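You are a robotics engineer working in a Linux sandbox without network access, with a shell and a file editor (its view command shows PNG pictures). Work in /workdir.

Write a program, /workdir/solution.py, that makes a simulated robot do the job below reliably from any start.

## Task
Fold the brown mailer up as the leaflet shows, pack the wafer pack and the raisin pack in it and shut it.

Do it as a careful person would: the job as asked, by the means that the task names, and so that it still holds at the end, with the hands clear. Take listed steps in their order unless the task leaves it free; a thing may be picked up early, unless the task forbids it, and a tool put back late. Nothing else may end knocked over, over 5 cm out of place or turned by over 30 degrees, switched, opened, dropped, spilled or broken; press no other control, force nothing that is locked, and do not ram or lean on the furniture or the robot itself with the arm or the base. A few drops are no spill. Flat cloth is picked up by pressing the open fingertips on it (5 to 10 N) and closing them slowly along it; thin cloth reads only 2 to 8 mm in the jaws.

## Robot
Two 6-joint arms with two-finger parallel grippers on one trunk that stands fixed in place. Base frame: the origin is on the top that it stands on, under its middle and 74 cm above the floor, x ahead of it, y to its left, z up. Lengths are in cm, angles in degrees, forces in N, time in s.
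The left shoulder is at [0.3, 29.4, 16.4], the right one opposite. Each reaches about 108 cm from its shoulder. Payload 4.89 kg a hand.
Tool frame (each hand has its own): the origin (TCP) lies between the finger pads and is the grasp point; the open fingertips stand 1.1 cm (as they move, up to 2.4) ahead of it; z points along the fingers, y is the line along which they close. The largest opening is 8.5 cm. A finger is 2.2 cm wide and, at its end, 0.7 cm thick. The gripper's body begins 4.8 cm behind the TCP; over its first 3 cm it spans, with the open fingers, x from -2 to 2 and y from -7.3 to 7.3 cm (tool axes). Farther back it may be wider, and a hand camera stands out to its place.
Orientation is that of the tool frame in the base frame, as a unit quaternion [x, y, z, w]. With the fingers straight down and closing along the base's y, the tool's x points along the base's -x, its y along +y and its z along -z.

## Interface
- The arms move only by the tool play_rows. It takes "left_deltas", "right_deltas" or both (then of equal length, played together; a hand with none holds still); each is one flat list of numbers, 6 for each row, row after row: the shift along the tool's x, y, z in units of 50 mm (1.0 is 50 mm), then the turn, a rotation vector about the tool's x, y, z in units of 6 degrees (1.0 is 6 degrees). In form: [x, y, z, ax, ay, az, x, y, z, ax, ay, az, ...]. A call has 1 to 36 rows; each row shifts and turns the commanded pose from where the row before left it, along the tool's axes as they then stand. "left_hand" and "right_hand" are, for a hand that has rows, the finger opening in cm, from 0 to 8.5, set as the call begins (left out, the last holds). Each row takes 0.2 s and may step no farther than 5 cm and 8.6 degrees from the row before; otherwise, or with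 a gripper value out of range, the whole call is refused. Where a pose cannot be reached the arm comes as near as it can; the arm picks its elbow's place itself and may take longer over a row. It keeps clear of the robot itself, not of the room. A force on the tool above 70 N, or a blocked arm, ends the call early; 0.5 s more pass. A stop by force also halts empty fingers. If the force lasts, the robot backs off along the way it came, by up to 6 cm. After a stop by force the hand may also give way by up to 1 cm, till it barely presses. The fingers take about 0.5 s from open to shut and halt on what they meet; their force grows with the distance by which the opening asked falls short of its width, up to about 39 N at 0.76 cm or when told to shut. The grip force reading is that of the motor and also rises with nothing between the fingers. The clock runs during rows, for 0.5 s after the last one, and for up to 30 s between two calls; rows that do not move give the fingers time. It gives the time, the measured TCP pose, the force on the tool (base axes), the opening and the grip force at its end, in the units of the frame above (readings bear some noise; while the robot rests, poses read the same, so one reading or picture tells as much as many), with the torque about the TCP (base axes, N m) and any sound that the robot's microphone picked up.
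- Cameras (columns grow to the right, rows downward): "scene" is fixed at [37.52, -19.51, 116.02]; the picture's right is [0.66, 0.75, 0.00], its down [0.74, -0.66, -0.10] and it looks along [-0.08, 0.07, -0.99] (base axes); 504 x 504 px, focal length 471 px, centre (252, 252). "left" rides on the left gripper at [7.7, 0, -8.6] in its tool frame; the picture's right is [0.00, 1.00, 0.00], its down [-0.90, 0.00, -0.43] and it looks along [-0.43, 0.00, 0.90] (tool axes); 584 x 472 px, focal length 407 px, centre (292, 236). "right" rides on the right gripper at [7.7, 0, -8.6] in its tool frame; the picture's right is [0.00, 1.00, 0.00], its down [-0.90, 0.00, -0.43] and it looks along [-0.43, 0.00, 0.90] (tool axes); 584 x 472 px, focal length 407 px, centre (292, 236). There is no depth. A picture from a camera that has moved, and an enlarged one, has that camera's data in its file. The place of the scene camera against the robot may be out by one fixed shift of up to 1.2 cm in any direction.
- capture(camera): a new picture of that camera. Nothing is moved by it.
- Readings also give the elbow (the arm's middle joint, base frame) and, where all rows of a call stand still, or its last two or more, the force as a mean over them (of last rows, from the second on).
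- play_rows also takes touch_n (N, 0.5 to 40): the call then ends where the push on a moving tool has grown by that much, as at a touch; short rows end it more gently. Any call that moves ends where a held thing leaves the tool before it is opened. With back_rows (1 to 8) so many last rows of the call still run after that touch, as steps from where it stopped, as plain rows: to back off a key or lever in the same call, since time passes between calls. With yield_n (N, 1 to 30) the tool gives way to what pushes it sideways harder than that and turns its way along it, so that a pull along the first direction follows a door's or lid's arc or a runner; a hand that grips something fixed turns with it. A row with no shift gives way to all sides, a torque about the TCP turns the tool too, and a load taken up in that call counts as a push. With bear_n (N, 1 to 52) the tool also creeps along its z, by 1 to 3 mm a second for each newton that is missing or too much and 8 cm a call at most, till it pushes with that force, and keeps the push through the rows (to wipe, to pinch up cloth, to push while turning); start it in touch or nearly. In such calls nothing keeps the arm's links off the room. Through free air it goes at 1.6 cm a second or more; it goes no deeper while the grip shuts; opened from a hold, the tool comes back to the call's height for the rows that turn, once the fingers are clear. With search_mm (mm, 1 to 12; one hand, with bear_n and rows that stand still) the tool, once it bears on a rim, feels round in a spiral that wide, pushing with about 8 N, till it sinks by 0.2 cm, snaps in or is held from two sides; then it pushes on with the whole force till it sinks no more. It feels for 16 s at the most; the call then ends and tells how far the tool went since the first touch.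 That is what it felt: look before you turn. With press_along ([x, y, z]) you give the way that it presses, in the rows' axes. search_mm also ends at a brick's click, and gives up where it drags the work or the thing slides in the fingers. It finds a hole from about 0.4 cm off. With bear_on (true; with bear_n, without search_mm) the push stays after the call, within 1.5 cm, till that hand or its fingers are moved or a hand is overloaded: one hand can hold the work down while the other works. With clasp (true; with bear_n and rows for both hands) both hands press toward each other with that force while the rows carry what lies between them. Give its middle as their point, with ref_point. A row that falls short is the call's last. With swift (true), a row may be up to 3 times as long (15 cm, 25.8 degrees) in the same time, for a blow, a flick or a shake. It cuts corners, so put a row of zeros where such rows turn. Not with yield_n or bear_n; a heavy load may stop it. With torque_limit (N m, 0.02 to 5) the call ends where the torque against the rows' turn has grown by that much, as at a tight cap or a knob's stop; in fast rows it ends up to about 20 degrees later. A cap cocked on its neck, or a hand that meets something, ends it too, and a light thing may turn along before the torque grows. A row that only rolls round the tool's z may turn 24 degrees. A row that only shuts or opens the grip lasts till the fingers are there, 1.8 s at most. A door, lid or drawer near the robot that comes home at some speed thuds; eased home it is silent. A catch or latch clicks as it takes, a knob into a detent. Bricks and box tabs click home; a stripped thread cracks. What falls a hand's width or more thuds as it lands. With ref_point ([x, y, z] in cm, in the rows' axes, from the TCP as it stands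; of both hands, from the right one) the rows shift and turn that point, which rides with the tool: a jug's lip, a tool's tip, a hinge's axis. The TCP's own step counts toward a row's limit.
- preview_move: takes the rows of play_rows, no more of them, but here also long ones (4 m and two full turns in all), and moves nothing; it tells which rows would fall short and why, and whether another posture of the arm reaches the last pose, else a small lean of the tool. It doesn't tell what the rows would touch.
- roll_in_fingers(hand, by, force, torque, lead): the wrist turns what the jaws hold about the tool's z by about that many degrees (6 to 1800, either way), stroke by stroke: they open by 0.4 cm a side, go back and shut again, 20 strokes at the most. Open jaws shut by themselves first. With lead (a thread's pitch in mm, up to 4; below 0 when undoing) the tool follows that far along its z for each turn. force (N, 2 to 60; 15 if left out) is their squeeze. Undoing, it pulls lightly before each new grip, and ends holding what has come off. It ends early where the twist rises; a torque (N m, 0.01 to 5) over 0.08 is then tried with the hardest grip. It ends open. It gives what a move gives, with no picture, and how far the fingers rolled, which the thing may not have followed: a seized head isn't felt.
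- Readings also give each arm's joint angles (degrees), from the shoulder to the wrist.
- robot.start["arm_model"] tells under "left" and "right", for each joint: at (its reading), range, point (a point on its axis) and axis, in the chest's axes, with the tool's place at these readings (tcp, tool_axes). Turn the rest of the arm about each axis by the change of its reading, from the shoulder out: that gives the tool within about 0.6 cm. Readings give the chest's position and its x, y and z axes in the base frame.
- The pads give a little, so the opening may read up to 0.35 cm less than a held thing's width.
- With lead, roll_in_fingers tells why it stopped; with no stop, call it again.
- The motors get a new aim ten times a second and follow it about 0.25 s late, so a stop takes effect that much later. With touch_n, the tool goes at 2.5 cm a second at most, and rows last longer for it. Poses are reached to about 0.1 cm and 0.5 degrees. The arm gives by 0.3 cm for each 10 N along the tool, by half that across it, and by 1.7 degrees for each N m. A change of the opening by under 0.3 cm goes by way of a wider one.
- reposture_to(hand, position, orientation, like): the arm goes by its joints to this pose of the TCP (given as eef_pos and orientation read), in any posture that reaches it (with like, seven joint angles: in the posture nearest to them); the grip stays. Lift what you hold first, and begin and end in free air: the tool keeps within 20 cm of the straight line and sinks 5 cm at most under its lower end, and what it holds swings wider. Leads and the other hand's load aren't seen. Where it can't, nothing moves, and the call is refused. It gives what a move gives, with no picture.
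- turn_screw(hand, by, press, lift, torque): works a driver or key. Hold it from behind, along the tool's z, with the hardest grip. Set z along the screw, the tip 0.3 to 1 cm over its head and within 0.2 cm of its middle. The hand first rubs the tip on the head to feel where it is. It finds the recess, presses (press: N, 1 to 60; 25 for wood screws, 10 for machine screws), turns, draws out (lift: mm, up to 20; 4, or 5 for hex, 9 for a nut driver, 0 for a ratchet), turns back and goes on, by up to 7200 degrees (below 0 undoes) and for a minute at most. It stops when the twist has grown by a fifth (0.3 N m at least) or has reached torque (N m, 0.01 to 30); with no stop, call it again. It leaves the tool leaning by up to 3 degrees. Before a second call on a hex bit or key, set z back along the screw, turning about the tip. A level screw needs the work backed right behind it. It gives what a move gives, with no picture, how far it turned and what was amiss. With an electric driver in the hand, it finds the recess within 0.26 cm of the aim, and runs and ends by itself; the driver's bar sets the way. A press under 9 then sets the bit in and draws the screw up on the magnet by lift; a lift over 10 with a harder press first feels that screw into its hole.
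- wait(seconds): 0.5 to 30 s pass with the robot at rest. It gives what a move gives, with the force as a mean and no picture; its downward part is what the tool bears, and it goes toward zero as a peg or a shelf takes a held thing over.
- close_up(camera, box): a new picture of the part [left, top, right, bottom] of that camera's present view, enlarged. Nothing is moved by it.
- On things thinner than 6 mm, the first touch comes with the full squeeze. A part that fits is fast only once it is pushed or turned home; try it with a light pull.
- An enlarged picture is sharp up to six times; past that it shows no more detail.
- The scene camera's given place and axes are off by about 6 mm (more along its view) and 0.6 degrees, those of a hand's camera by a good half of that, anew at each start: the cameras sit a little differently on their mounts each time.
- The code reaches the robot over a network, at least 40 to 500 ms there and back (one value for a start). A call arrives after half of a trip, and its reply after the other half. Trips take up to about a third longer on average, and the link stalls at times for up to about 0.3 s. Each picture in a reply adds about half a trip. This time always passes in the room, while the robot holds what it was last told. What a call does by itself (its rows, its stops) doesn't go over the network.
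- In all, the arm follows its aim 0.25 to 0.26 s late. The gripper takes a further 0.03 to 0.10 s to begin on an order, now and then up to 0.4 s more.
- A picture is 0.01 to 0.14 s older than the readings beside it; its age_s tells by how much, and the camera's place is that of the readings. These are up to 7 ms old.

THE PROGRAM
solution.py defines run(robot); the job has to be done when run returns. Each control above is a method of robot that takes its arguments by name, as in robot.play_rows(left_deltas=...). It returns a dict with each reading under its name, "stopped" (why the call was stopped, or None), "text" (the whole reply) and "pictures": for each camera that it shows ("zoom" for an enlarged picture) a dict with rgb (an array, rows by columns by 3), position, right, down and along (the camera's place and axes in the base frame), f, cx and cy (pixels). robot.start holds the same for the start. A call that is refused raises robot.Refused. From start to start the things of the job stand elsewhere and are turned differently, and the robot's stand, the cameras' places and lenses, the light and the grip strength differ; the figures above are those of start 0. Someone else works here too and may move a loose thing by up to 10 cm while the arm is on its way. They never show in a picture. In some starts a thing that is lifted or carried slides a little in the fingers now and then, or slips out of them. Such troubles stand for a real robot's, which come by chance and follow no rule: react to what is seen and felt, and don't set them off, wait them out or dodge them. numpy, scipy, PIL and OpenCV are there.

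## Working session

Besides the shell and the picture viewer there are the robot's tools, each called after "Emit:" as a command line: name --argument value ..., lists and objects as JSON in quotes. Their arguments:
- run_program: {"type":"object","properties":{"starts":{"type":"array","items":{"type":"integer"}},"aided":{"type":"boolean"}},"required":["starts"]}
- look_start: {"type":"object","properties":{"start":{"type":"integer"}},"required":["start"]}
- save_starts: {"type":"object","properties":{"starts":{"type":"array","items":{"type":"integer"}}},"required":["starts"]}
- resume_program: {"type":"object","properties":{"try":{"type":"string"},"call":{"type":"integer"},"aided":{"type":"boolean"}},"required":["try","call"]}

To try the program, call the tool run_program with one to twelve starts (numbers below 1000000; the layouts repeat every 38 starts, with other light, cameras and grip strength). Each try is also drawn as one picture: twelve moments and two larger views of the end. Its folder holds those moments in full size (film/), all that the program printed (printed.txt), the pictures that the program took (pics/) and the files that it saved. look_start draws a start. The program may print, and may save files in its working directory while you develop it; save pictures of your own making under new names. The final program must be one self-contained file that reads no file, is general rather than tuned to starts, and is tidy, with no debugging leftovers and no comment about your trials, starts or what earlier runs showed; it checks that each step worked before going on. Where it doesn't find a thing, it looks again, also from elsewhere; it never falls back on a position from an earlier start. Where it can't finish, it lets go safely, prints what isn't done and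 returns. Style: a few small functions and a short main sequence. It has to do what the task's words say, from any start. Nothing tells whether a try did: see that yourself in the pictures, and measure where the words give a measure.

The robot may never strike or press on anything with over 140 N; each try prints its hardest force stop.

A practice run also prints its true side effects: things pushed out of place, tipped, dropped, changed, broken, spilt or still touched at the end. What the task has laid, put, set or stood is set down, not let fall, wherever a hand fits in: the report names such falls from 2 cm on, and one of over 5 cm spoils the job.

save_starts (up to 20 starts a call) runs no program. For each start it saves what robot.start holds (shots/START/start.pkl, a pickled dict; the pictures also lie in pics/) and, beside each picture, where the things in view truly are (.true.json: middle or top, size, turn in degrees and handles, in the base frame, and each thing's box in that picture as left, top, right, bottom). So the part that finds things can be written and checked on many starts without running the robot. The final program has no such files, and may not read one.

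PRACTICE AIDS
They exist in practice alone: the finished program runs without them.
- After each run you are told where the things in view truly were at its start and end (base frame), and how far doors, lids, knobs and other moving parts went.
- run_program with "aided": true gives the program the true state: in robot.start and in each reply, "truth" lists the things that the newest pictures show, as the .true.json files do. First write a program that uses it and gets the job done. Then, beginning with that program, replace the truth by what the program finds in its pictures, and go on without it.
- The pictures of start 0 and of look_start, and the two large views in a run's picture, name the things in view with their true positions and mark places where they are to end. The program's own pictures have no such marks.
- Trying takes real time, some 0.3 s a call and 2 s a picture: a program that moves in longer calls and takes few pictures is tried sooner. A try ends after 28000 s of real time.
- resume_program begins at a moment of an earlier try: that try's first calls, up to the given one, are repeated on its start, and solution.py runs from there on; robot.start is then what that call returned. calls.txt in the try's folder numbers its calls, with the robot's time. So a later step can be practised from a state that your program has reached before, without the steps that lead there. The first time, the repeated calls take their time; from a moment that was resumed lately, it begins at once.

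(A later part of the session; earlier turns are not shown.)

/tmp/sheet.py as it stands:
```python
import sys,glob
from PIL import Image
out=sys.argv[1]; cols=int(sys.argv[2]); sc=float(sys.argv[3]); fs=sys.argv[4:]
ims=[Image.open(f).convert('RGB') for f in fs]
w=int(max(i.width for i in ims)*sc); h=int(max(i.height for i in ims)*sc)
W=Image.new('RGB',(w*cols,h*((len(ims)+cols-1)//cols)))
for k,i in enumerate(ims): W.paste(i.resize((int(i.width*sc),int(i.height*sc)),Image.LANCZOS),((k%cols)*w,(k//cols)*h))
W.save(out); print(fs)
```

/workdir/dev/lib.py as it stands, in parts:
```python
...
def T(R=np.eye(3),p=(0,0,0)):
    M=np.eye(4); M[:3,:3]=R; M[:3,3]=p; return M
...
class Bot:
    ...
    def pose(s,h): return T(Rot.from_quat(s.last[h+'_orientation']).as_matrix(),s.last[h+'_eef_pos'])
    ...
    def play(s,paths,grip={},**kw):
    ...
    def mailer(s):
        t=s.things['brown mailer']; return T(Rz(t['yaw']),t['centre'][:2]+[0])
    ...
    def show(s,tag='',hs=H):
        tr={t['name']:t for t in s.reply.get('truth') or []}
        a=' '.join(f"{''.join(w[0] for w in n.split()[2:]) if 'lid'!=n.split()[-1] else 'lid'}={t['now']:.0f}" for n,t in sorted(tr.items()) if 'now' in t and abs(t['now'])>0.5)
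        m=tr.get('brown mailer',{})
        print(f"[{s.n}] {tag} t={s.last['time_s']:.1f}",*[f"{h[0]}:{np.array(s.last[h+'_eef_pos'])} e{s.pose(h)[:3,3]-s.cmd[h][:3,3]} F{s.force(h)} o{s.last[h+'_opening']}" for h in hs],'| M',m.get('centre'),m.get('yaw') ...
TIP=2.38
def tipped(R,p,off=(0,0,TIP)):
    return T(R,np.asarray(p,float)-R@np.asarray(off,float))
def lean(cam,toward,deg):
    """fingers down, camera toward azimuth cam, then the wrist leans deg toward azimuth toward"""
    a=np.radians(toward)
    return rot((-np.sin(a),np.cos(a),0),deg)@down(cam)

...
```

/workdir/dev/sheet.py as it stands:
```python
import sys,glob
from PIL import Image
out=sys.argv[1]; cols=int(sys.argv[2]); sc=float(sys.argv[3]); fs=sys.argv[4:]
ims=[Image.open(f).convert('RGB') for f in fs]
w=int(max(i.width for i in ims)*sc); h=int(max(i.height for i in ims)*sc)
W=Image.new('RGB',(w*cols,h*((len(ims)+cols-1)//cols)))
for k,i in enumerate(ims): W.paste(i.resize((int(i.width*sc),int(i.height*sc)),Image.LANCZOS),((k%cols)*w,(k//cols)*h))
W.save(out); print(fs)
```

Emit:
resume_program --try "runs/015_start1" --call 4 --aided true

```text
start 1: the program ran to its end; ended at 18 s after 4 calls; force stops 0; side effects: mailer is still touched; picture: runs/017_start1/film.png
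truly, at the start (base frame, cm): brown mailer middle [21.0, 3.2, 0.2], turned 86.0 degrees; wafer pack middle [19.1, -32.2, 0.9], turned 162.0 degrees; brown mailer inside top [20.6, 3.2, 0.3], turned 86.0 degrees; raisin pack middle [12.1, 28.7, 0.9], turned 75.0 degrees; brown mailer left front ear middle [28.7, -9.0, 0.2], turned to -0.0 degrees (shut 90.0, open 0.0)
truly, at the end (base frame, cm): brown mailer middle [20.9, 3.2, 0.2], turned 86.0 degrees; wafer pack middle [19.1, -32.2, 0.9], turned 162.0 degrees; brown mailer inside top [20.6, 3.2, 0.3], turned 86.0 degrees; raisin pack middle [12.1, 28.7, 0.9], turned 75.0 degrees; brown mailer front wall middle [29.7, 2.5, 0.2], turned to 0.0 degrees (shut 90.0, open 0.0); brown mailer back wall middle [12.2, 3.9, 0.2], turned to 0.0 degrees (shut 90.0, open 0.0); brown mailer right front ear middle [30.5, 14.0, 0.2], turned to 0.0 degrees (shut 90.0, open 0.0); brown mailer right outer wall middle [21.9, 15.6, 0.2], turned to 0.0 degrees (shut 90.0, open 0.0); brown mailer left outer wall middle [20.0, -9.3, 0.2], turned to 0.0 degrees (shut 90.0, open 0.0); brown mailer right back ear middle [13.2, 15.3, 0.2], turned to 0.0 degrees (shut 90.0, open 0.0); brown mailer left front ear middle [28.7, -9.0, 0.2], turned to 0.0 degrees (shut 90.0, open 0.0); brown mailer left wall top middle [19.7, -12.8, 0.2], turned to -0.0 degrees (shut 90.0, open 0.0); brown mailer lid middle [3.6, 4.5, 0.2], turned to -0.0 degrees (shut 90.0, open 0.0); brown mailer right inner wall middle [22.5, 22.5, 0.2], turned to -0.0 degrees (shut 90.0, open 0.0); brown mailer left inner wall middle [19.4, -16.2, 0.2], turned to -0.0 degrees (shut 90.0, open 0.0); brown mailer right lid wing middle [4.3, 15.0, 0.2], turned to -0.0 degrees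 (shut 90.0, open 0.0)
truly, parts that move: brown mailer left front ear turns from 90 (shut) to 0 (open) degrees: -0 at the start, -0 to -0 on the way, 0 at the end; brown mailer front wall turns from 90 (shut) to 0 (open) degrees: 0 at the start, 0 to 0.2 on the way, 0 at the end; brown mailer back wall turns from 90 (shut) to 0 (open) degrees: -0 at the start, -0 to -0 on the way, 0 at the end; brown mailer right front ear turns from 90 (shut) to 0 (open) degrees: -0 at the start, -0 to -0 on the way, 0 at the end; brown mailer right outer wall turns from 90 (shut) to 0 (open) degrees: -0 at the start, -0 to -0 on the way, 0 at the end; brown mailer left outer wall turns from 90 (shut) to 0 (open) degrees: -0 at the start, -0 to -0 on the way, 0 at the end; brown mailer right back ear turns from 90 (shut) to 0 (open) degrees: 0 at the start, 0 to 0 on the way, 0 at the end; brown mailer left back ear turns from 90 (shut) to 0 (open) degrees: 0 at the start, 0 to 0 on the way, 0 at the end
[1] pre t=10.8 l:[34.41  5.28  2.42] e[-0.07  0.02  0.01] F[ 0.   0.  -0.6] o0.0 | M [21.0, 3.2, 0.2] 86.0 0 
[2] bear t=13.0 l:[34.15  5.25  2.5 ] e[0. 0. 0.] F[ 6.2  1.  -0.3] o0.0 | M [21.0, 3.2, 0.2] 86.0 0 
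[  2.96 -11.9    0.11   1.  ]
[3] 35 t=17.0 l:[31.84  5.43  5.85] e[0. 0. 0.] F[-0.6 -0.1  0.2] o0.0 | M [20.9, 3.2, 0.2] 86.0 0 
[ 3.01 -9.49  3.4   1.  ]
[4] off t=17.8 l:[35.33  5.32  5.5 ] e[0.   0.15 0.04] F[-0.3  0.   0.6] o0.0 | M [20.9, 3.2, 0.2] 86.0 0
```

```bash
cd /workdir; cat > solution.py <<'E'
import sys; sys.path.insert(0,'/workdir/dev')
from lib import *
L=['left']
def run(robot):
    b=Bot(robot); M=b.mailer()
    R=lean(-90,0,0); off=(-1.1,0,TIP)
    z=0.03
    at=lambda a,r=6.2: M@tipped(R,(3,-5.65-r*np.cos(np.radians(a)),z+r*np.sin(np.radians(a))),off)
    P=np.linalg.inv(M)@b.pose('left'); y=(P@(*off,1)); print(y)
    M=M@T(p=(y[0]-3,y[1]+11.85,y[2]-z))
    for a in (0,1,2,4,6,9,12,15,18,22,26,30,35):
        b.play({'left':[at(a,6.2-min(a,10)*0.01)]}); b.show(a,L)
E
```

```text
(no output)
```

Emit:
resume_program --try "runs/017_start1" --call 6 --aided true

```text
start 1: the program ran to its end; ended at 23 s after 13 calls; force stops 0; side effects: mailer is still touched; picture: runs/018_start1/film.png
truly, at the start (base frame, cm): brown mailer middle [21.0, 3.2, 0.2], turned 86.0 degrees; wafer pack middle [19.1, -32.2, 0.9], turned 162.0 degrees; brown mailer inside top [20.6, 3.2, 0.3], turned 86.0 degrees; raisin pack middle [12.1, 28.7, 0.9], turned 75.0 degrees; brown mailer left front ear middle [28.7, -9.0, 0.2], turned to -0.0 degrees (shut 90.0, open 0.0)
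truly, at the end (base frame, cm): brown mailer middle [20.9, 3.2, 0.2], turned 86.0 degrees; wafer pack middle [19.1, -32.2, 0.9], turned 162.0 degrees; brown mailer inside top [20.5, 3.2, 0.3], turned 86.0 degrees; raisin pack middle [12.1, 28.7, 0.9], turned 75.0 degrees; brown mailer front wall middle [29.7, 2.5, 0.2], turned to 0.2 degrees (shut 90.0, open 0.0); brown mailer back wall middle [12.1, 3.9, 0.2], turned to 0.0 degrees (shut 90.0, open 0.0); brown mailer right front ear middle [30.5, 14.0, 0.2], turned to 0.0 degrees (shut 90.0, open 0.0); brown mailer right outer wall middle [21.9, 15.7, 0.2], turned to 0.0 degrees (shut 90.0, open 0.0); brown mailer left outer wall middle [20.0, -9.3, 0.2], turned to 0.0 degrees (shut 90.0, open 0.0); brown mailer right back ear middle [13.2, 15.3, 0.2], turned to 0.0 degrees (shut 90.0, open 0.0); brown mailer left front ear middle [28.7, -8.9, 0.2], turned to 0.0 degrees (shut 90.0, open 0.0); brown mailer left wall top middle [19.7, -12.7, 0.2], turned to -0.0 degrees (shut 90.0, open 0.0); brown mailer lid middle [3.5, 4.5, 0.2], turned to -0.0 degrees (shut 90.0, open 0.0); brown mailer right inner wall middle [22.4, 22.5, 0.2], turned to -0.0 degrees (shut 90.0, open 0.0); brown mailer left inner wall middle [19.5, -16.2, 0.2], turned to -0.0 degrees (shut 90.0, open 0.0); brown mailer right lid wing middle [4.3, 15.0, 0.2], turned to -0.0 degrees (shut 90.0, open 0.0)
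truly, parts that move: brown mailer left front ear turns from 90 (shut) to 0 (open) degrees: -0 at the start, -0 to -0 on the way, 0 at the end; brown mailer front wall turns from 90 (shut) to 0 (open) degrees: 0 at the start, 0 to 12.6 on the way, 0.2 at the end; brown mailer back wall turns from 90 (shut) to 0 (open) degrees: -0 at the start, -0 to -0 on the way, 0 at the end; brown mailer right front ear turns from 90 (shut) to 0 (open) degrees: -0 at the start, -0 to -0 on the way, 0 at the end; brown mailer right outer wall turns from 90 (shut) to 0 (open) degrees: -0 at the start, -0 to -0 on the way, 0 at the end; brown mailer left outer wall turns from 90 (shut) to 0 (open) degrees: -0 at the start, -0 to -0 on the way, 0 at the end; brown mailer right back ear turns from 90 (shut) to 0 (open) degrees: 0 at the start, 0 to 0 on the way, 0 at the end; brown mailer left back ear turns from 90 (shut) to 0 (open) degrees: 0 at the start, 0 to 0 on the way, 0 at the end
[  2.95 -11.92   0.09   1.  ]
[1] 0 t=13.8 l:[34.2   5.27  2.5 ] e[0.   0.03 0.03] F[ 5.6 -1.7 -0.2] o0.0 | M [21.0, 3.2, 0.2] 86.0 0 
[2] 1 t=14.6 l:[34.17  5.28  2.58] e[-0.02  0.04  0.  ] F[7.2 0.9 0.4] o0.0 | M [20.9, 3.2, 0.2] 86.0 0 fw=1
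[3] 2 t=15.4 l:[34.18  5.32  2.73] e[0.01 0.08 0.05] F[ 4.5 -1.6 -0.5] o0.0 | M [20.9, 3.2, 0.2] 86.0 0 fw=2
[4] 4 t=16.2 l:[34.16  5.29  2.85] e[ 0.02  0.05 -0.05] F[ 6.7  1.1 -0.7] o0.0 | M [20.9, 3.2, 0.2] 86.0 0 fw=4
[5] 6 t=17.0 l:[34.14  5.31  3.1 ] e[ 0.03  0.06 -0.01] F[ 6.1  1.  -0.6] o0.0 | M [20.9, 3.2, 0.2] 86.0 0 fw=6
[6] 9 t=17.8 l:[34.08  5.3   3.33] e[ 0.05  0.05 -0.09] F[ 6.7  1.  -2. ] o0.0 | M [20.9, 3.2, 0.2] 86.0 0 fw=8
[7] 12 t=18.5 l:[34.03  5.31  3.71] e[ 0.06  0.05 -0.03] F[ 6.5 -0.4 -1.2] o0.0 | M [20.9, 3.2, 0.2] 86.0 0 fw=11
[8] 15 t=19.4 l:[33.97  5.23  4.02] e[ 0.08 -0.03 -0.03] F[ 5.9  1.4 -2.1] o0.0 | M [20.9, 3.2, 0.2] 86.0 0 fw=13
[9] 18 t=20.3 l:[33.61  5.29  4.33] e[-0.19  0.02 -0.02] F[-0.3 -0.6  0.7] o0.0 | M [20.9, 3.2, 0.2] 86.0 0 
[10] 22 t=21.1 l:[33.54  5.3   4.7 ] e[-0.12  0.02 -0.05] F[-0.1  0.6  0.3] o0.0 | M [20.9, 3.2, 0.2] 86.0 0 
[11] 26 t=21.9 l:[33.44  5.34  5.11] e[-0.04  0.05 -0.03] F[ 0.9  0.1 -0.3] o0.0 | M [20.9, 3.2, 0.2] 86.0 0 
[12] 30 t=22.6 l:[33.23  5.36  5.55] e[-0.05  0.06  0.03] F[-0.8  0.6  1.1] o0.0 | M [20.9, 3.2, 0.2] 86.0 0 
[13] 35 t=23.4 l:[32.92  5.34  6.03] e[-0.08  0.02  0.06] F[-0.1 -1.1 -0.1] o0.0 | M [20.9, 3.2, 0.2] 86.0 0
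```

```bash
cd /workdir; ls; ls dev runs; cat dev/lib.py; cat solution.py
```

```text
dev
pics
runs
shots
solution.py
start0
dev:
__pycache__
lib.py
sheet.py

runs:
002_start1
004_start18
005_start1
006_start1
007_start1
008_start1
009_start1
010_start1
011_start1
012_start1
013_start1
014_start1
015_start1
016_start1
017_start1
018_start1
import numpy as np, json, time
from scipy.spatial.transform import Rotation as Rot
np.set_printoptions(precision=2, suppress=True, linewidth=160)
H=('left','right')
def T(R=np.eye(3),p=(0,0,0)):
    M=np.eye(4); M[:3,:3]=R; M[:3,3]=p; return M
def unit(v):
    v=np.asarray(v,float); return v/np.linalg.norm(v)
def rot(axis,deg): return Rot.from_rotvec(unit(axis)*np.radians(deg)).as_matrix()
def Rz(d): return rot((0,0,1),d)
def aim(z,x):
    z=unit(z); x=np.asarray(x,float); x=unit(x-z*(x@z)); return np.column_stack([x,np.cross(z,x),z])
def down(camdir):
    a=np.radians(camdir); return aim((0,0,-1),(np.cos(a),np.sin(a),0))
def interp(A,B,t):
    w=Rot.from_matrix(A[:3,:3].T@B[:3,:3]).as_rotvec()
    return T(A[:3,:3]@Rot.from_rotvec(w*t).as_matrix(),A[:3,3]+(B[:3,3]-A[:3,3])*t)
def nsteps(A,B,cm,deg):
    w=np.degrees(Rot.from_matrix(A[:3,:3].T@B[:3,:3]).magnitude())
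    return max(1,int(np.ceil(max(np.linalg.norm(B[:3,3]-A[:3,3])/cm,w/deg))))
def row(A,B):
    return list(A[:3,:3].T@(B[:3,3]-A[:3,3])/5)+list(np.degrees(Rot.from_matrix(A[:3,:3].T@B[:3,:3]).as_rotvec())/6)
S4=np.diag([1.,-1,1,1])
R0=np.array([[-1.,0,0],[0,0,-1],[0,-1,0]])
LIM=np.array([[-170,170],[-95,112],[2,164],[-66,273],[-170,170],[-175,175]])
def Rx(d):
    c,s=np.cos(np.radians(d)),np.sin(np.radians(d)); return np.array([[1,0,0],[0,c,-s],[0,s,c]])
def Ry(d):
    c,s=np.cos(np.radians(d)),np.sin(np.radians(d)); return np.array([[c,0,s],[0,1,0],[-s,0,c]])
def Rz(d):
    c,s=np.cos(np.radians(d)),np.sin(np.radians(d)); return np.array([[c,-s,0],[s,c,0],[0,0,1]])
def chain(h,q):
    A=T(Rz(-q[0]),(6,42,16.4)); B=A@T(Ry(q[1]),(0,-13.8,0)); C=B@T(Ry(q[2]),(0,13.1,42.5))
    D=C@T(Ry(-q[3]),(0,0,39.2)); E=D@T(Rx(q[4]),(10,-12.7,0)); F=E@T(Ry(q[5])@R0,(0,-24.2,0))
    return [X if h=='left' else S4@X@S4 for X in (A,B,C,D,E,F)]
def fk(h,q): return chain(h,q)[-1]
def ik(h,P,flip=False):
    if h=='right': P=S4@P@S4
    W=P[:3,3]-24.2*P[:3,2]-(6,42,16.4); r2=W[0]**2+W[1]**2-13.4**2
    if r2<=0: return None
    r=np.sqrt(r2); q1=(np.degrees(np.arctan2(-13.4,r)-np.arctan2(W[1],W[0]))+180)%360-180
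    R=Rz(q1)@P[:3,:3]; z=R[:,2]; sg=-1 if flip else 1
    q5=sg*np.degrees(np.arccos(np.clip(-z[1],-1,1))); phi=np.degrees(np.arctan2(-sg*z[0],-sg*z[2]))
    Y=Rx(-q5)@Ry(-phi)@R@R0.T; q6=np.degrees(np.arctan2(Y[0,2],Y[0,0]))
    u,v=r-10*np.cos(np.radians(phi)),W[2]+10*np.sin(np.radians(phi))
    c=(u*u+v*v-42.5**2-39.2**2)/(2*42.5*39.2)
    if abs(c)>1: return None
    e=np.arccos(c); q2=np.degrees(np.arctan2(u,v)-np.arctan2(39.2*np.sin(e),42.5+39.2*c))
    return np.array([q1,q2,np.degrees(e),(q2+np.degrees(e)-phi+76)%360-76,q5,q6])
def notes(r):
    return ' | '.join(l for l in r['text'].split('\n') if not l.startswith(('time_s','left_','right_','chest','left joints allow','right joints allow')))
class Bot:
    def __init__(s,robot):
        s.r=robot; s.take(robot.start); s.n=0; s.things={}; s.take(robot.start); s.cmd={h:s.pose(h) for h in H}
    def take(s,r):
        if 'left_eef_pos' in r: s.last=r
        if hasattr(s,'things'):
            for t in r.get('truth') or []: s.things[t['name']]=t
        s.reply=r
        return r
    def pose(s,h): return T(Rot.from_quat(s.last[h+'_orientation']).as_matrix(),s.last[h+'_eef_pos'])
    def force(s,h): return np.array(s.last[h+'_contact_force'])
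    def play(s,paths,grip={},**kw):
        n=max(len(p) for p in paths.values())
        cur={h:s.pose(h) for h in paths}
        for i in range(0,n,36):
            a=dict(kw)
            for h,p in paths.items():
                c=s.cmd[h]; rows=[]
                for k in range(i,min(n,i+36)):
                    B=p[min(k,len(p)-1)]; rows+=row(c,B); c=B
                a[h+'_deltas']=[float(x) for x in rows]; s.cmd[h]=c
                if h in grip and i==0: a[h+'_hand']=float(grip[h])
            r=s.take(s.r.play_rows(**a)); s.n+=1
            x=notes(r)
            if x: print('   !',x)
            if r['stopped'] or 'bear_n' in kw or 'yield_n' in kw or 'out of reach' in x:
                for h in paths: s.cmd[h]=s.pose(h)
            if r['stopped'] or 'out of reach' in x: break
        return r
    def line(s,h,goals,cm=4,deg=7,start=None):
        c=s.cmd[h] if start is None else start; out=[]
        if isinstance(goals,np.ndarray): goals=[goals]
        for G in goals:
            n=nsteps(c,G,cm,deg); out+=[interp(c,G,(k+1)/n) for k in range(n)]; c=G
        return out
    def go(s,cm=4,deg=7,grip={},kw={},**goals):
        return s.play({h:s.line(h,g,cm,deg) for h,g in goals.items()},grip,**kw)
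    def q(s,h): return np.delete(s.last[h+'_joint angles'],2)
    def jline(s,h,goals):
        q=ik(h,s.cmd[h]); out=[]
        if isinstance(goals,np.ndarray): goals=[goals]
        for G in goals:
            g=ik(h,G); assert g is not None and (g>LIM[:,0]).all() and (g<LIM[:,1]).all(),(h,g)
            n=1
            while True:
                seg=[fk(h,q+(g-q)*k/n) for k in range(n+1)]
                if all(nsteps(a,b,4.2,7.5)==1 for a,b in zip(seg,seg[1:])): break
                n+=1
            out+=seg[1:]; q=g
        return out
    def jgo(s,grip={},**goals):
        return s.play({h:s.jline(h,g) for h,g in goals.items()},grip)
    def mailer(s):
        t=s.things['brown mailer']; return T(Rz(t['yaw']),t['centre'][:2]+[0])
    def wait(s,t): return s.take(s.r.wait(seconds=t))
    def hold(s,h,n=10):
        return s.play({h:[s.cmd[h]]*5},bear_n=n,bear_on=True,press_along=fl(s.cmd[h][:3,:3].T@(0,0,-1)))
    def shift(s,h,d,**k):
        P=s.cmd[h].copy(); P[:3,3]+=d; return s.go(**{h:P},**k)
    def show(s,tag='',hs=H):
        tr={t['name']:t for t in s.reply.get('truth') or []}
        a=' '.join(f"{''.join(w[0] for w in n.split()[2:]) if 'lid'!=n.split()[-1] else 'lid'}={t['now']:.0f}" for n,t in sorted(tr.items()) if 'now' in t and abs(t['now'])>0.5)
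        m=tr.get('brown mailer',{})
        print(f"[{s.n}] {tag} t={s.last['time_s']:.1f}",*[f"{h[0]}:{np.array(s.last[h+'_eef_pos'])} e{s.pose(h)[:3,3]-s.cmd[h][:3,3]} F{s.force(h)} o{s.last[h+'_opening']}" for h in hs],'| M',m.get('centre'),m.get('yaw'),m.get('tilt'),a)
TIP=2.38
def tipped(R,p,off=(0,0,TIP)):
    return T(R,np.asarray(p,float)-R@np.asarray(off,float))
def lean(cam,toward,deg):
    """fingers down, camera toward azimuth cam, then the wrist leans deg toward azimuth toward"""
    a=np.radians(toward)
    return rot((-np.sin(a),np.cos(a),0),deg)@down(cam)

def preview(b,**goals):
    a={}
    for h,G in goals.items(): a[h+'_deltas']=[float(x) for x in row(b.pose(h),G)]
    return b.r.preview_move(**a)
def fl(v): return [float(x) for x in v]
def tipz(o): return 2.38+5.7*(np.sqrt(1-(o/11.4-0.106)**2)-0.9944)
def project(c,P):
    d=np.asarray(P,float)-c['position']; z=d@np.asarray(c['along'])
    return np.stack([c['cx']+c['f']*(d@np.asarray(c['right']))/z,c['cy']+c['f']*(d@np.asarray(c['down']))/z],-1)
def loadpic(f):
    from PIL import Image
    c=json.load(open(f[:-4]+'.json')); c['rgb']=np.array(Image.open(f).convert('RGB')); return c
def rectify(c,O,U,V,u0,u1,v0,v1,s,grid=0):
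    import cv2
    u,v=np.meshgrid(np.arange(u0,u1,1/s),np.arange(v1,v0,-1/s))
    px=(project(c,np.asarray(O)+u[...,None]*np.asarray(U)+v[...,None]*np.asarray(V))-0.5).astype(np.float32)
    im=cv2.remap(c['rgb'],px[...,0],px[...,1],cv2.INTER_CUBIC)
    if grid:
        o=im.copy()
        for a in np.arange(np.ceil(u0/grid)*grid,u1,grid):
            x=int(round((a-u0)*s)); cv2.line(o,(x,0),(x,im.shape[0]),(0,255,255),1); cv2.putText(im,f'{a:g}',(x+1,12),0,0.4,(255,0,0),1)
        for a in np.arange(np.ceil(v0/grid)*grid,v1,grid):
            y=int(round((v1-a)*s)); cv2.line(o,(0,y),(im.shape[1],y),(0,255,255),1); cv2.putText(im,f'{a:g}',(1,y-1),0,0.4,(255,0,0),1)
        im=(im*0.75+o*0.25).astype(np.uint8)
    return im
def sync(b,*hs):
    for h in hs or H: b.cmd[h]=b.pose(h)
import sys; sys.path.insert(0,'/workdir/dev')
from lib import *
L=['left']
def run(robot):
    b=Bot(robot); M=b.mailer()
    R=lean(-90,0,0); off=(-1.1,0,TIP)
    z=0.03
    at=lambda a,r=6.2: M@tipped(R,(3,-5.65-r*np.cos(np.radians(a)),z+r*np.sin(np.radians(a))),off)
    P=np.linalg.inv(M)@b.pose('left'); y=(P@(*off,1)); print(y)
    M=M@T(p=(y[0]-3,y[1]+11.85,y[2]-z))
    for a in (0,1,2,4,6,9,12,15,18,22,26,30,35):
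        b.play({'left':[at(a,6.2-min(a,10)*0.01)]}); b.show(a,L)
```

View /workdir/start0/pics/000_scene.png

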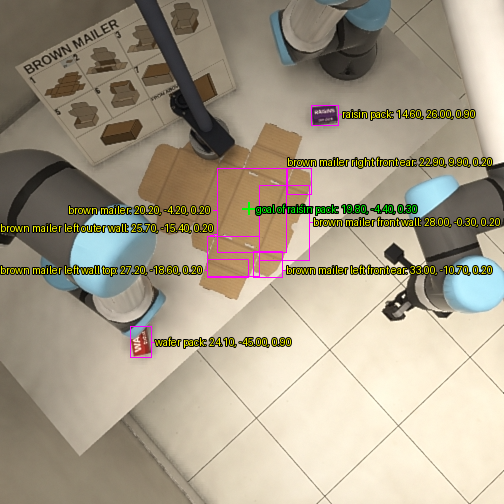

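```bash
cd /workdir; ls runs/002_start1 runs/002_start1/pics runs/004_start18/pics; ls shots/0 shots/0/*; cat shots/0/pics/000_scene.true.json | head -150; ls /tmp/*.png | head -50
```

```text
runs/002_start1:
pics

runs/002_start1/pics:
000_left.json
000_left.png
000_right.json
000_right.png
000_scene.json
000_scene.png

runs/004_start18/pics:
000_left.json
000_left.png
000_right.json
000_right.png
000_scene.json
000_scene.png
001_zoom.json
001_zoom.png
002_zoom.json
002_zoom.png
003_zoom.json
003_zoom.png
004_zoom.json
004_zoom.png
shots/0/start.pkl

shots/0:
pics
start.pkl

shots/0/pics:
000_left.json
000_left.png
000_left.true.json
000_right.json
000_right.png
000_right.true.json
000_scene.json
000_scene.png
000_scene.true.json
{"time_s": 0.0, "things": [{"name": "brown mailer", "centre": [20.2, -4.2, 0.2], "size": [18.6, 11.3, 0.3], "yaw": 116.0, "tilt": 0, "foot_top_z": [0.0, 0.3], "box": [217, 168, 286, 252]}, {"name": "wafer pack", "centre": [24.1, -45.0, 0.9], "size": [11.5, 4.0, 1.8], "yaw": 150.0, "tilt": 0, "foot_top_z": [0.0, 1.8], "box": [130, 326, 151, 357]}, {"name": "brown mailer inside", "top": [19.8, -4.4, 0.3], "size": [14.2, 8.6], "yaw": 116.0}, {"name": "raisin pack", "centre": [14.6, 26.0, 0.9], "size": [6.2, 4.2, 1.8], "yaw": 54.0, "tilt": 0, "foot_top_z": [0.0, 1.8], "box": [311, 105, 338, 125]}, {"name": "brown mailer left front ear", "centre": [33.0, -10.7, 0.2], "handles": [[33.5, -12.6, 0.2]], "moves": "turns", "axis": [-0.9, -0.44, 0.0], "pivot": [32.1, -8.4, 0.2], "now": -0.0, "shut_open": [90.0, 0.0], "box": [253, 251, 282, 277]}, {"name": "brown mailer front wall", "centre": [28.0, -0.3, 0.2], "moves": "turns", "axis": [0.44, -0.9, 0.0], "pivot": [25.2, -1.7, 0.2], "now": 0.0, "shut_open": [90.0, 0.0], "box": [259, 185, 309, 260]}, {"name":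 "brown mailer right front ear", "centre": [22.9, 9.9, 0.2], "handles": [[21.7, 11.5, 0.2]], "moves": "turns", "axis": [0.9, 0.44, 0.0], "pivot": [24.2, 7.8, 0.2], "now": -0.0, "shut_open": [90.0, 0.0], "box": [287, 168, 311, 194]}, {"name": "brown mailer left outer wall", "centre": [25.7, -15.4, 0.2], "moves": "turns", "axis": [-0.9, -0.44, 0.0], "pivot": [24.3, -12.6, 0.2], "now": -0.0, "shut_open": [90.0, 0.0], "box": [207, 236, 259, 276]}, {"name": "brown mailer left wall top", "centre": [27.2, -18.6, 0.2], "moves": "turns", "axis": [-0.9, -0.44, 0.0], "pivot": [27.0, -18.2, 0.2], "now": 0.0, "shut_open": [90.0, 0.0], "box": [207, 259, 248, 277]}]}/tmp/a.png
/tmp/b.png
/tmp/m0.png
/tmp/m12.png
/tmp/m24.png
/tmp/m36.png
```

```bash
cd /workdir; python3 dev/sheet.py /tmp/a.png 2 1 runs/004_start18/pics/00[1-4]_zoom.png; python3 -c "
from PIL import Image; print(Image.open('/tmp/a.png').size)"; ls pics | head -20
```

```text
['runs/004_start18/pics/001_zoom.png', 'runs/004_start18/pics/002_zoom.png', 'runs/004_start18/pics/003_zoom.png', 'runs/004_start18/pics/004_zoom.png']
(1008, 1008)
```

View /tmp/a.png

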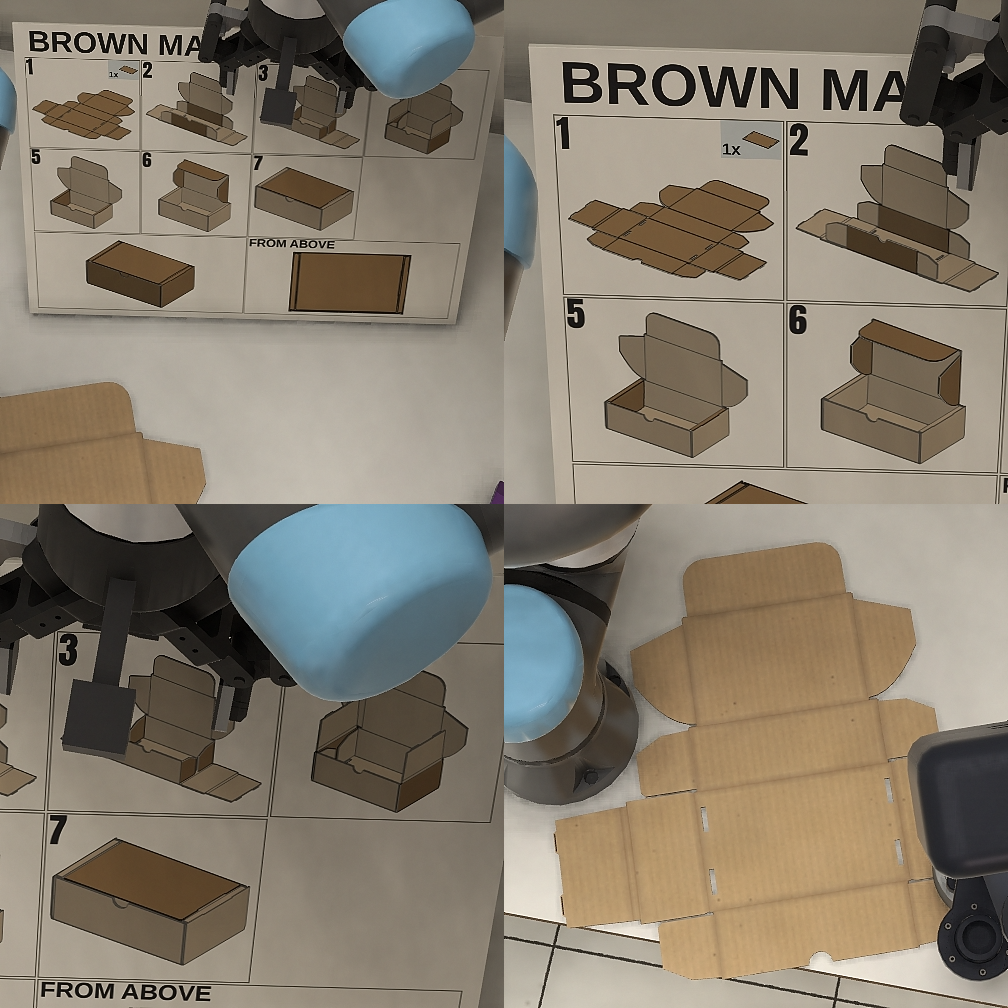

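```bash
cd /workdir; cat runs/015_start1/calls.txt | cut -c1-220 | head -20; cat runs/015_start1/printed.txt | head -20; cat runs/017_start1/calls.txt | cut -c1-220| head; cat runs/017_start1/printed.txt | head; cat runs/018_start1/printed.txt; ls runs/015_start1
```

```text
1 5.6 s play_rows
2 6.6 s play_rows
3 8.2 s play_rows
4 9.8 s play_rows
5 11.0 s play_rows
6 12.3 s play_rows
7 14.1 s play_rows
8 15.4 s play_rows
9 16.3 s play_rows
10 17.9 s play_rows
11 19.1 s play_rows
12 20.5 s play_rows
13 21.5 s play_rows
14 22.3 s play_rows
15 23.7 s play_rows
16 25.9 s play_rows
17 27.7 s play_rows
18 29.1 s play_rows
19 29.9 s play_rows
   ! stopped in row 5 (right hand): the force on the tool changed by as much as was asked; the commanded pose now lies on the row's line, as far along as the tool got
[4]  t=9.8 l:[34.95  5.03  3.24] e[-0.13 -0.19 -0.14] F[-0.5 -0.9 -1.2] o0.0 r:[20.84  3.31  1.55] e[0. 0. 0.] F[-1.6 -6.3 25. ] o8.57 | M [21.0, 3.2, 0.2] 86.0 0 
[5] pre t=11.0 l:[34.51  5.09  2.39] e[-0.17 -0.16 -0.07] F[-0.1  0.2  1. ] o0.0 | M [21.0, 3.2, 0.2] 86.0 0 
   ! stopped in row 3 (left hand): the force on the tool changed by as much as was asked; the commanded pose now lies on the row's line, as far along as the tool got
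[  2.85 -12.12   0.01   1.  ]
[7] 12 t=14.1 l:[34.12  5.23  3.73] e[ 0.01 -0.06 -0.04] F[-0.4  0.   1.2] o0.0 | M [21.0, 3.2, 0.2] 86.0 0 
[8] 24 t=15.4 l:[33.68  5.27  4.97] e[-0.03 -0.05 -0.06] F[-0.4  0.5  0.5] o0.0 | M [21.0, 3.2, 0.2] 86.0 0 
[9] off t=16.3 l:[35.27  5.14  4.32] e[-0.   -0.07 -0.06] F[-1.2  0.1 -0.3] o0.0 | M [21.0, 3.2, 0.2] 86.0 0 
[10] pre t=17.9 l:[34.74  5.23  2.42] e[ 0.06 -0.02 -0.04] F[-0.1 -0.1  0.3] o0.0 | M [21.0, 3.2, 0.2] 86.0 0 
   ! stopped in row 3 (left hand): the force on the tool changed by as much as was asked; the commanded pose now lies on the row's line, as far along as the tool got
[  2.97 -12.36   0.02   1.  ]
[12] 12 t=20.5 l:[34.24  5.21  3.87] e[-0.01 -0.07  0.07] F[-0.4  0.4 -0.1] o0.0 | M [21.0, 3.2, 0.2] 86.0 0 
[13] 24 t=21.5 l:[33.84  5.23  5.19] e[ 0.01 -0.08  0.1 ] F[-0.7 -0.4  0. ] o0.0 | M [21.0, 3.2, 0.2] 86.0 0 
[14] off t=22.3 l:[35.27  5.12  4.47] e[-0.   -0.09  0.09] F[-1.  -0.3  1. ] o0.0 | M [21.0, 3.2, 0.2] 86.0 0 
[15] pre t=23.7 l:[34.72  5.24  2.58] e[ 0.04 -0.01  0.  ] F[0.8 0.4 0.6] o0.0 | M [21.0, 3.2, 0.2] 86.0 0 
   ! stopped in row 8 (left hand): the force on the tool changed by as much as was asked; the commanded pose now lies on the row's line, as far along as the tool got
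[  2.98 -11.93   0.26   1.  ]
[17] 12 t=27.7 l:[34.03  5.34  3.8 ] e[ 0.16  0.03 -0.04] F[ 5.7  0.7 -2.2] o0.0 | M [21.0, 3.2, 0.2] 86.0 0 fw=11
[18] 24 t=29.1 l:[33.51  5.29  5.  ] e[ 0.03 -0.04 -0.05] F[-0.2 -0.2 -0.7] o0.0 | M [21.0, 3.2, 0.2] 86.0 0 
[19] off t=29.9 l:[35.24  5.25  4.32] e[-0.03  0.04 -0.06] F[ 0.   0.6 -0.6] o0.0 | M [21.0, 3.2, 0.2] 86.0 0 
1 5.6 s play_rows
2 6.6 s play_rows
3 8.2 s play_rows
4 9.8 s play_rows
5 10.8 s play_rows
6 13.0 s play_rows
7 17.0 s play_rows
8 17.8 s play_rows
[1] pre t=10.8 l:[34.41  5.28  2.42] e[-0.07  0.02  0.01] F[ 0.   0.  -0.6] o0.0 | M [21.0, 3.2, 0.2] 86.0 0 
[2] bear t=13.0 l:[34.15  5.25  2.5 ] e[0. 0. 0.] F[ 6.2  1.  -0.3] o0.0 | M [21.0, 3.2, 0.2] 86.0 0 
[  2.96 -11.9    0.11   1.  ]
[3] 35 t=17.0 l:[31.84  5.43  5.85] e[0. 0. 0.] F[-0.6 -0.1  0.2] o0.0 | M [20.9, 3.2, 0.2] 86.0 0 
[ 3.01 -9.49  3.4   1.  ]
[4] off t=17.8 l:[35.33  5.32  5.5 ] e[0.   0.15 0.04] F[-0.3  0.   0.6] o0.0 | M [20.9, 3.2, 0.2] 86.0 0 
[  2.95 -11.92   0.09   1.  ]
[1] 0 t=13.8 l:[34.2   5.27  2.5 ] e[0.   0.03 0.03] F[ 5.6 -1.7 -0.2] o0.0 | M [21.0, 3.2, 0.2] 86.0 0 
[2] 1 t=14.6 l:[34.17  5.28  2.58] e[-0.02  0.04  0.  ] F[7.2 0.9 0.4] o0.0 | M [20.9, 3.2, 0.2] 86.0 0 fw=1
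[3] 2 t=15.4 l:[34.18  5.32  2.73] e[0.01 0.08 0.05] F[ 4.5 -1.6 -0.5] o0.0 | M [20.9, 3.2, 0.2] 86.0 0 fw=2
[4] 4 t=16.2 l:[34.16  5.29  2.85] e[ 0.02  0.05 -0.05] F[ 6.7  1.1 -0.7] o0.0 | M [20.9, 3.2, 0.2] 86.0 0 fw=4
[5] 6 t=17.0 l:[34.14  5.31  3.1 ] e[ 0.03  0.06 -0.01] F[ 6.1  1.  -0.6] o0.0 | M [20.9, 3.2, 0.2] 86.0 0 fw=6
[6] 9 t=17.8 l:[34.08  5.3   3.33] e[ 0.05  0.05 -0.09] F[ 6.7  1.  -2. ] o0.0 | M [20.9, 3.2, 0.2] 86.0 0 fw=8
[7] 12 t=18.5 l:[34.03  5.31  3.71] e[ 0.06  0.05 -0.03] F[ 6.5 -0.4 -1.2] o0.0 | M [20.9, 3.2, 0.2] 86.0 0 fw=11
[8] 15 t=19.4 l:[33.97  5.23  4.02] e[ 0.08 -0.03 -0.03] F[ 5.9  1.4 -2.1] o0.0 | M [20.9, 3.2, 0.2] 86.0 0 fw=13
[9] 18 t=20.3 l:[33.61  5.29  4.33] e[-0.19  0.02 -0.02] F[-0.3 -0.6  0.7] o0.0 | M [20.9, 3.2, 0.2] 86.0 0 
[10] 22 t=21.1 l:[33.54  5.3   4.7 ] e[-0.12  0.02 -0.05] F[-0.1  0.6  0.3] o0.0 | M [20.9, 3.2, 0.2] 86.0 0 
[11] 26 t=21.9 l:[33.44  5.34  5.11] e[-0.04  0.05 -0.03] F[ 0.9  0.1 -0.3] o0.0 | M [20.9, 3.2, 0.2] 86.0 0 
[12] 30 t=22.6 l:[33.23  5.36  5.55] e[-0.05  0.06  0.03] F[-0.8  0.6  1.1] o0.0 | M [20.9, 3.2, 0.2] 86.0 0 
[13] 35 t=23.4 l:[32.92  5.34  6.03] e[-0.08  0.02  0.06] F[-0.1 -1.1 -0.1] o0.0 | M [20.9, 3.2, 0.2] 86.0 0 
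calls.txt
film
film.png
pics
printed.txt
solution.py
```

```bash
cd /workdir; cat > solution.py <<'E'
import sys; sys.path.insert(0,'/workdir/dev')
from lib import *
L=['left']
def run(robot):
    b=Bot(robot); M=b.mailer()
    R=lean(-90,0,0); off=(-1.1,0,TIP)
    z=0.03
    at=lambda a,r=6.2: M@tipped(R,(3,-5.65-r*np.cos(np.radians(a)),z+r*np.sin(np.radians(a))),off)
    P=np.linalg.inv(M)@b.pose('left'); y=(P@(*off,1)); print(y)
    M=M@T(p=(y[0]-3,y[1]+11.85,0))
    z=y[2]-0.05
    b.play({'left':[at(0,5.9)]*3}); b.show('press')
    for a in (6,12,18,24,30,36):
        b.play({'left':[at(a,5.9)]*3}); b.show(a,L)
E
```

```text
(no output)
```

Emit:
resume_program --try "runs/017_start1" --call 6 --aided true

```text
start 1: the program ran to its end; ended at 21 s after 7 calls; force stops 0; side effects: mailer is still touched; mailer front is still touched; picture: runs/019_start1/film.png
truly, at the start (base frame, cm): brown mailer middle [21.0, 3.2, 0.2], turned 86.0 degrees; wafer pack middle [19.1, -32.2, 0.9], turned 162.0 degrees; brown mailer inside top [20.6, 3.2, 0.3], turned 86.0 degrees; raisin pack middle [12.1, 28.7, 0.9], turned 75.0 degrees; brown mailer left front ear middle [28.7, -9.0, 0.2], turned to -0.0 degrees (shut 90.0, open 0.0)
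truly, at the end (base frame, cm): brown mailer middle [20.9, 3.2, 0.2], turned 86.0 degrees; wafer pack middle [19.1, -32.2, 0.9], turned 162.0 degrees; brown mailer inside top [20.5, 3.2, 0.3], turned 86.0 degrees; raisin pack middle [12.1, 28.7, 0.9], turned 75.0 degrees; brown mailer front wall middle [29.1, 2.6, 1.9], turned to 34.7 degrees (shut 90.0, open 0.0); brown mailer back wall middle [12.1, 3.9, 0.2], turned to 0.0 degrees (shut 90.0, open 0.0); brown mailer right front ear middle [29.8, 14.1, 1.9], turned to 0.0 degrees (shut 90.0, open 0.0); brown mailer right outer wall middle [21.8, 15.7, 0.2], turned to 0.0 degrees (shut 90.0, open 0.0); brown mailer left outer wall middle [19.9, -9.3, 0.2], turned to 0.2 degrees (shut 90.0, open 0.0); brown mailer right back ear middle [13.1, 15.3, 0.2], turned to 0.0 degrees (shut 90.0, open 0.0); brown mailer left front ear middle [28.1, -8.8, 1.9], turned to 0.0 degrees (shut 90.0, open 0.0); brown mailer left wall top middle [19.7, -12.7, 0.2], turned to -0.0 degrees (shut 90.0, open 0.0); brown mailer lid middle [3.5, 4.5, 0.2], turned to -0.0 degrees (shut 90.0, open 0.0); brown mailer right inner wall middle [22.3, 22.6, 0.2], turned to -0.0 degrees (shut 90.0, open 0.0); brown mailer left inner wall middle [19.4, -16.2, 0.2], turned to -0.0 degrees (shut 90.0, open 0.0); brown mailer right lid wing middle [4.2, 15.0, 0.2], turned to 0.0 degrees (shut 90.0, open 0.0)
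truly, parts that move: brown mailer left front ear turns from 90 (shut) to 0 (open) degrees: -0 at the start, -0 to -0 on the way, 0 at the end; brown mailer front wall turns from 90 (shut) to 0 (open) degrees: 0.2 at the start, 0.2 to 34.7 on the way, 34.7 at the end; brown mailer back wall turns from 90 (shut) to 0 (open) degrees: 0 at the start, 0 to 0 on the way, 0 at the end; brown mailer right front ear turns from 90 (shut) to 0 (open) degrees: 0 at the start, 0 to 0 on the way, 0 at the end; brown mailer right outer wall turns from 90 (shut) to 0 (open) degrees: 0 at the start, 0 to 0 on the way, 0 at the end; brown mailer left outer wall turns from 90 (shut) to 0 (open) degrees: 0 at the start, 0 to 0.2 on the way, 0.2 at the end; brown mailer right back ear turns from 90 (shut) to 0 (open) degrees: 0 at the start, 0 to 0 on the way, 0 at the end; brown mailer left wall top turns from 90 (shut) to 0 (open) degrees: -0 at the start, -0 to -0 on the way, -0 at the end
[  2.95 -11.92   0.09   1.  ]
[1] press t=14.2 l:[34.1   5.32  2.51] e[0.2  0.06 0.09] F[10.3  0.6  0.1] o0.0 r:[20.79  3.34  1.53] e[-0.04  0.03 -0.01] F[-2.  -4.  24.4] o8.57 | M [20.9, 3.2, 0.2] 86.0 0 
[2] 6 t=15.4 l:[34.04  5.34  3.07] e[0.17 0.08 0.04] F[11.   1.8 -0.2] o0.0 | M [20.9, 3.2, 0.2] 86.0 0 fw=6
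[3] 12 t=16.6 l:[33.93  5.36  3.72] e[0.16 0.09 0.08] F[ 9.3 -0.5 -1.1] o0.0 | M [20.9, 3.2, 0.2] 86.0 0 fw=12
[4] 18 t=17.8 l:[33.79  5.35  4.31] e[0.18 0.07 0.07] F[10.8  1.4 -1.5] o0.0 | M [20.9, 3.2, 0.2] 86.0 0 fw=17
[5] 24 t=18.9 l:[33.56  5.38  4.94] e[0.17 0.08 0.12] F[10.5  1.2  0.6] o0.0 | M [20.9, 3.2, 0.2] 86.0 0 fw=23
[6] 30 t=20.1 l:[33.32  5.39  5.43] e[0.21 0.07 0.06] F[10.7  0.4  0.9] o0.0 | M [20.9, 3.2, 0.2] 86.0 0 fw=28
[7] 36 t=21.3 l:[32.93  5.39  6.07] e[0.15 0.05 0.19] F[9.9 2.  1.8] o0.0 | M [20.9, 3.2, 0.2] 86.0 0 fw=35
```

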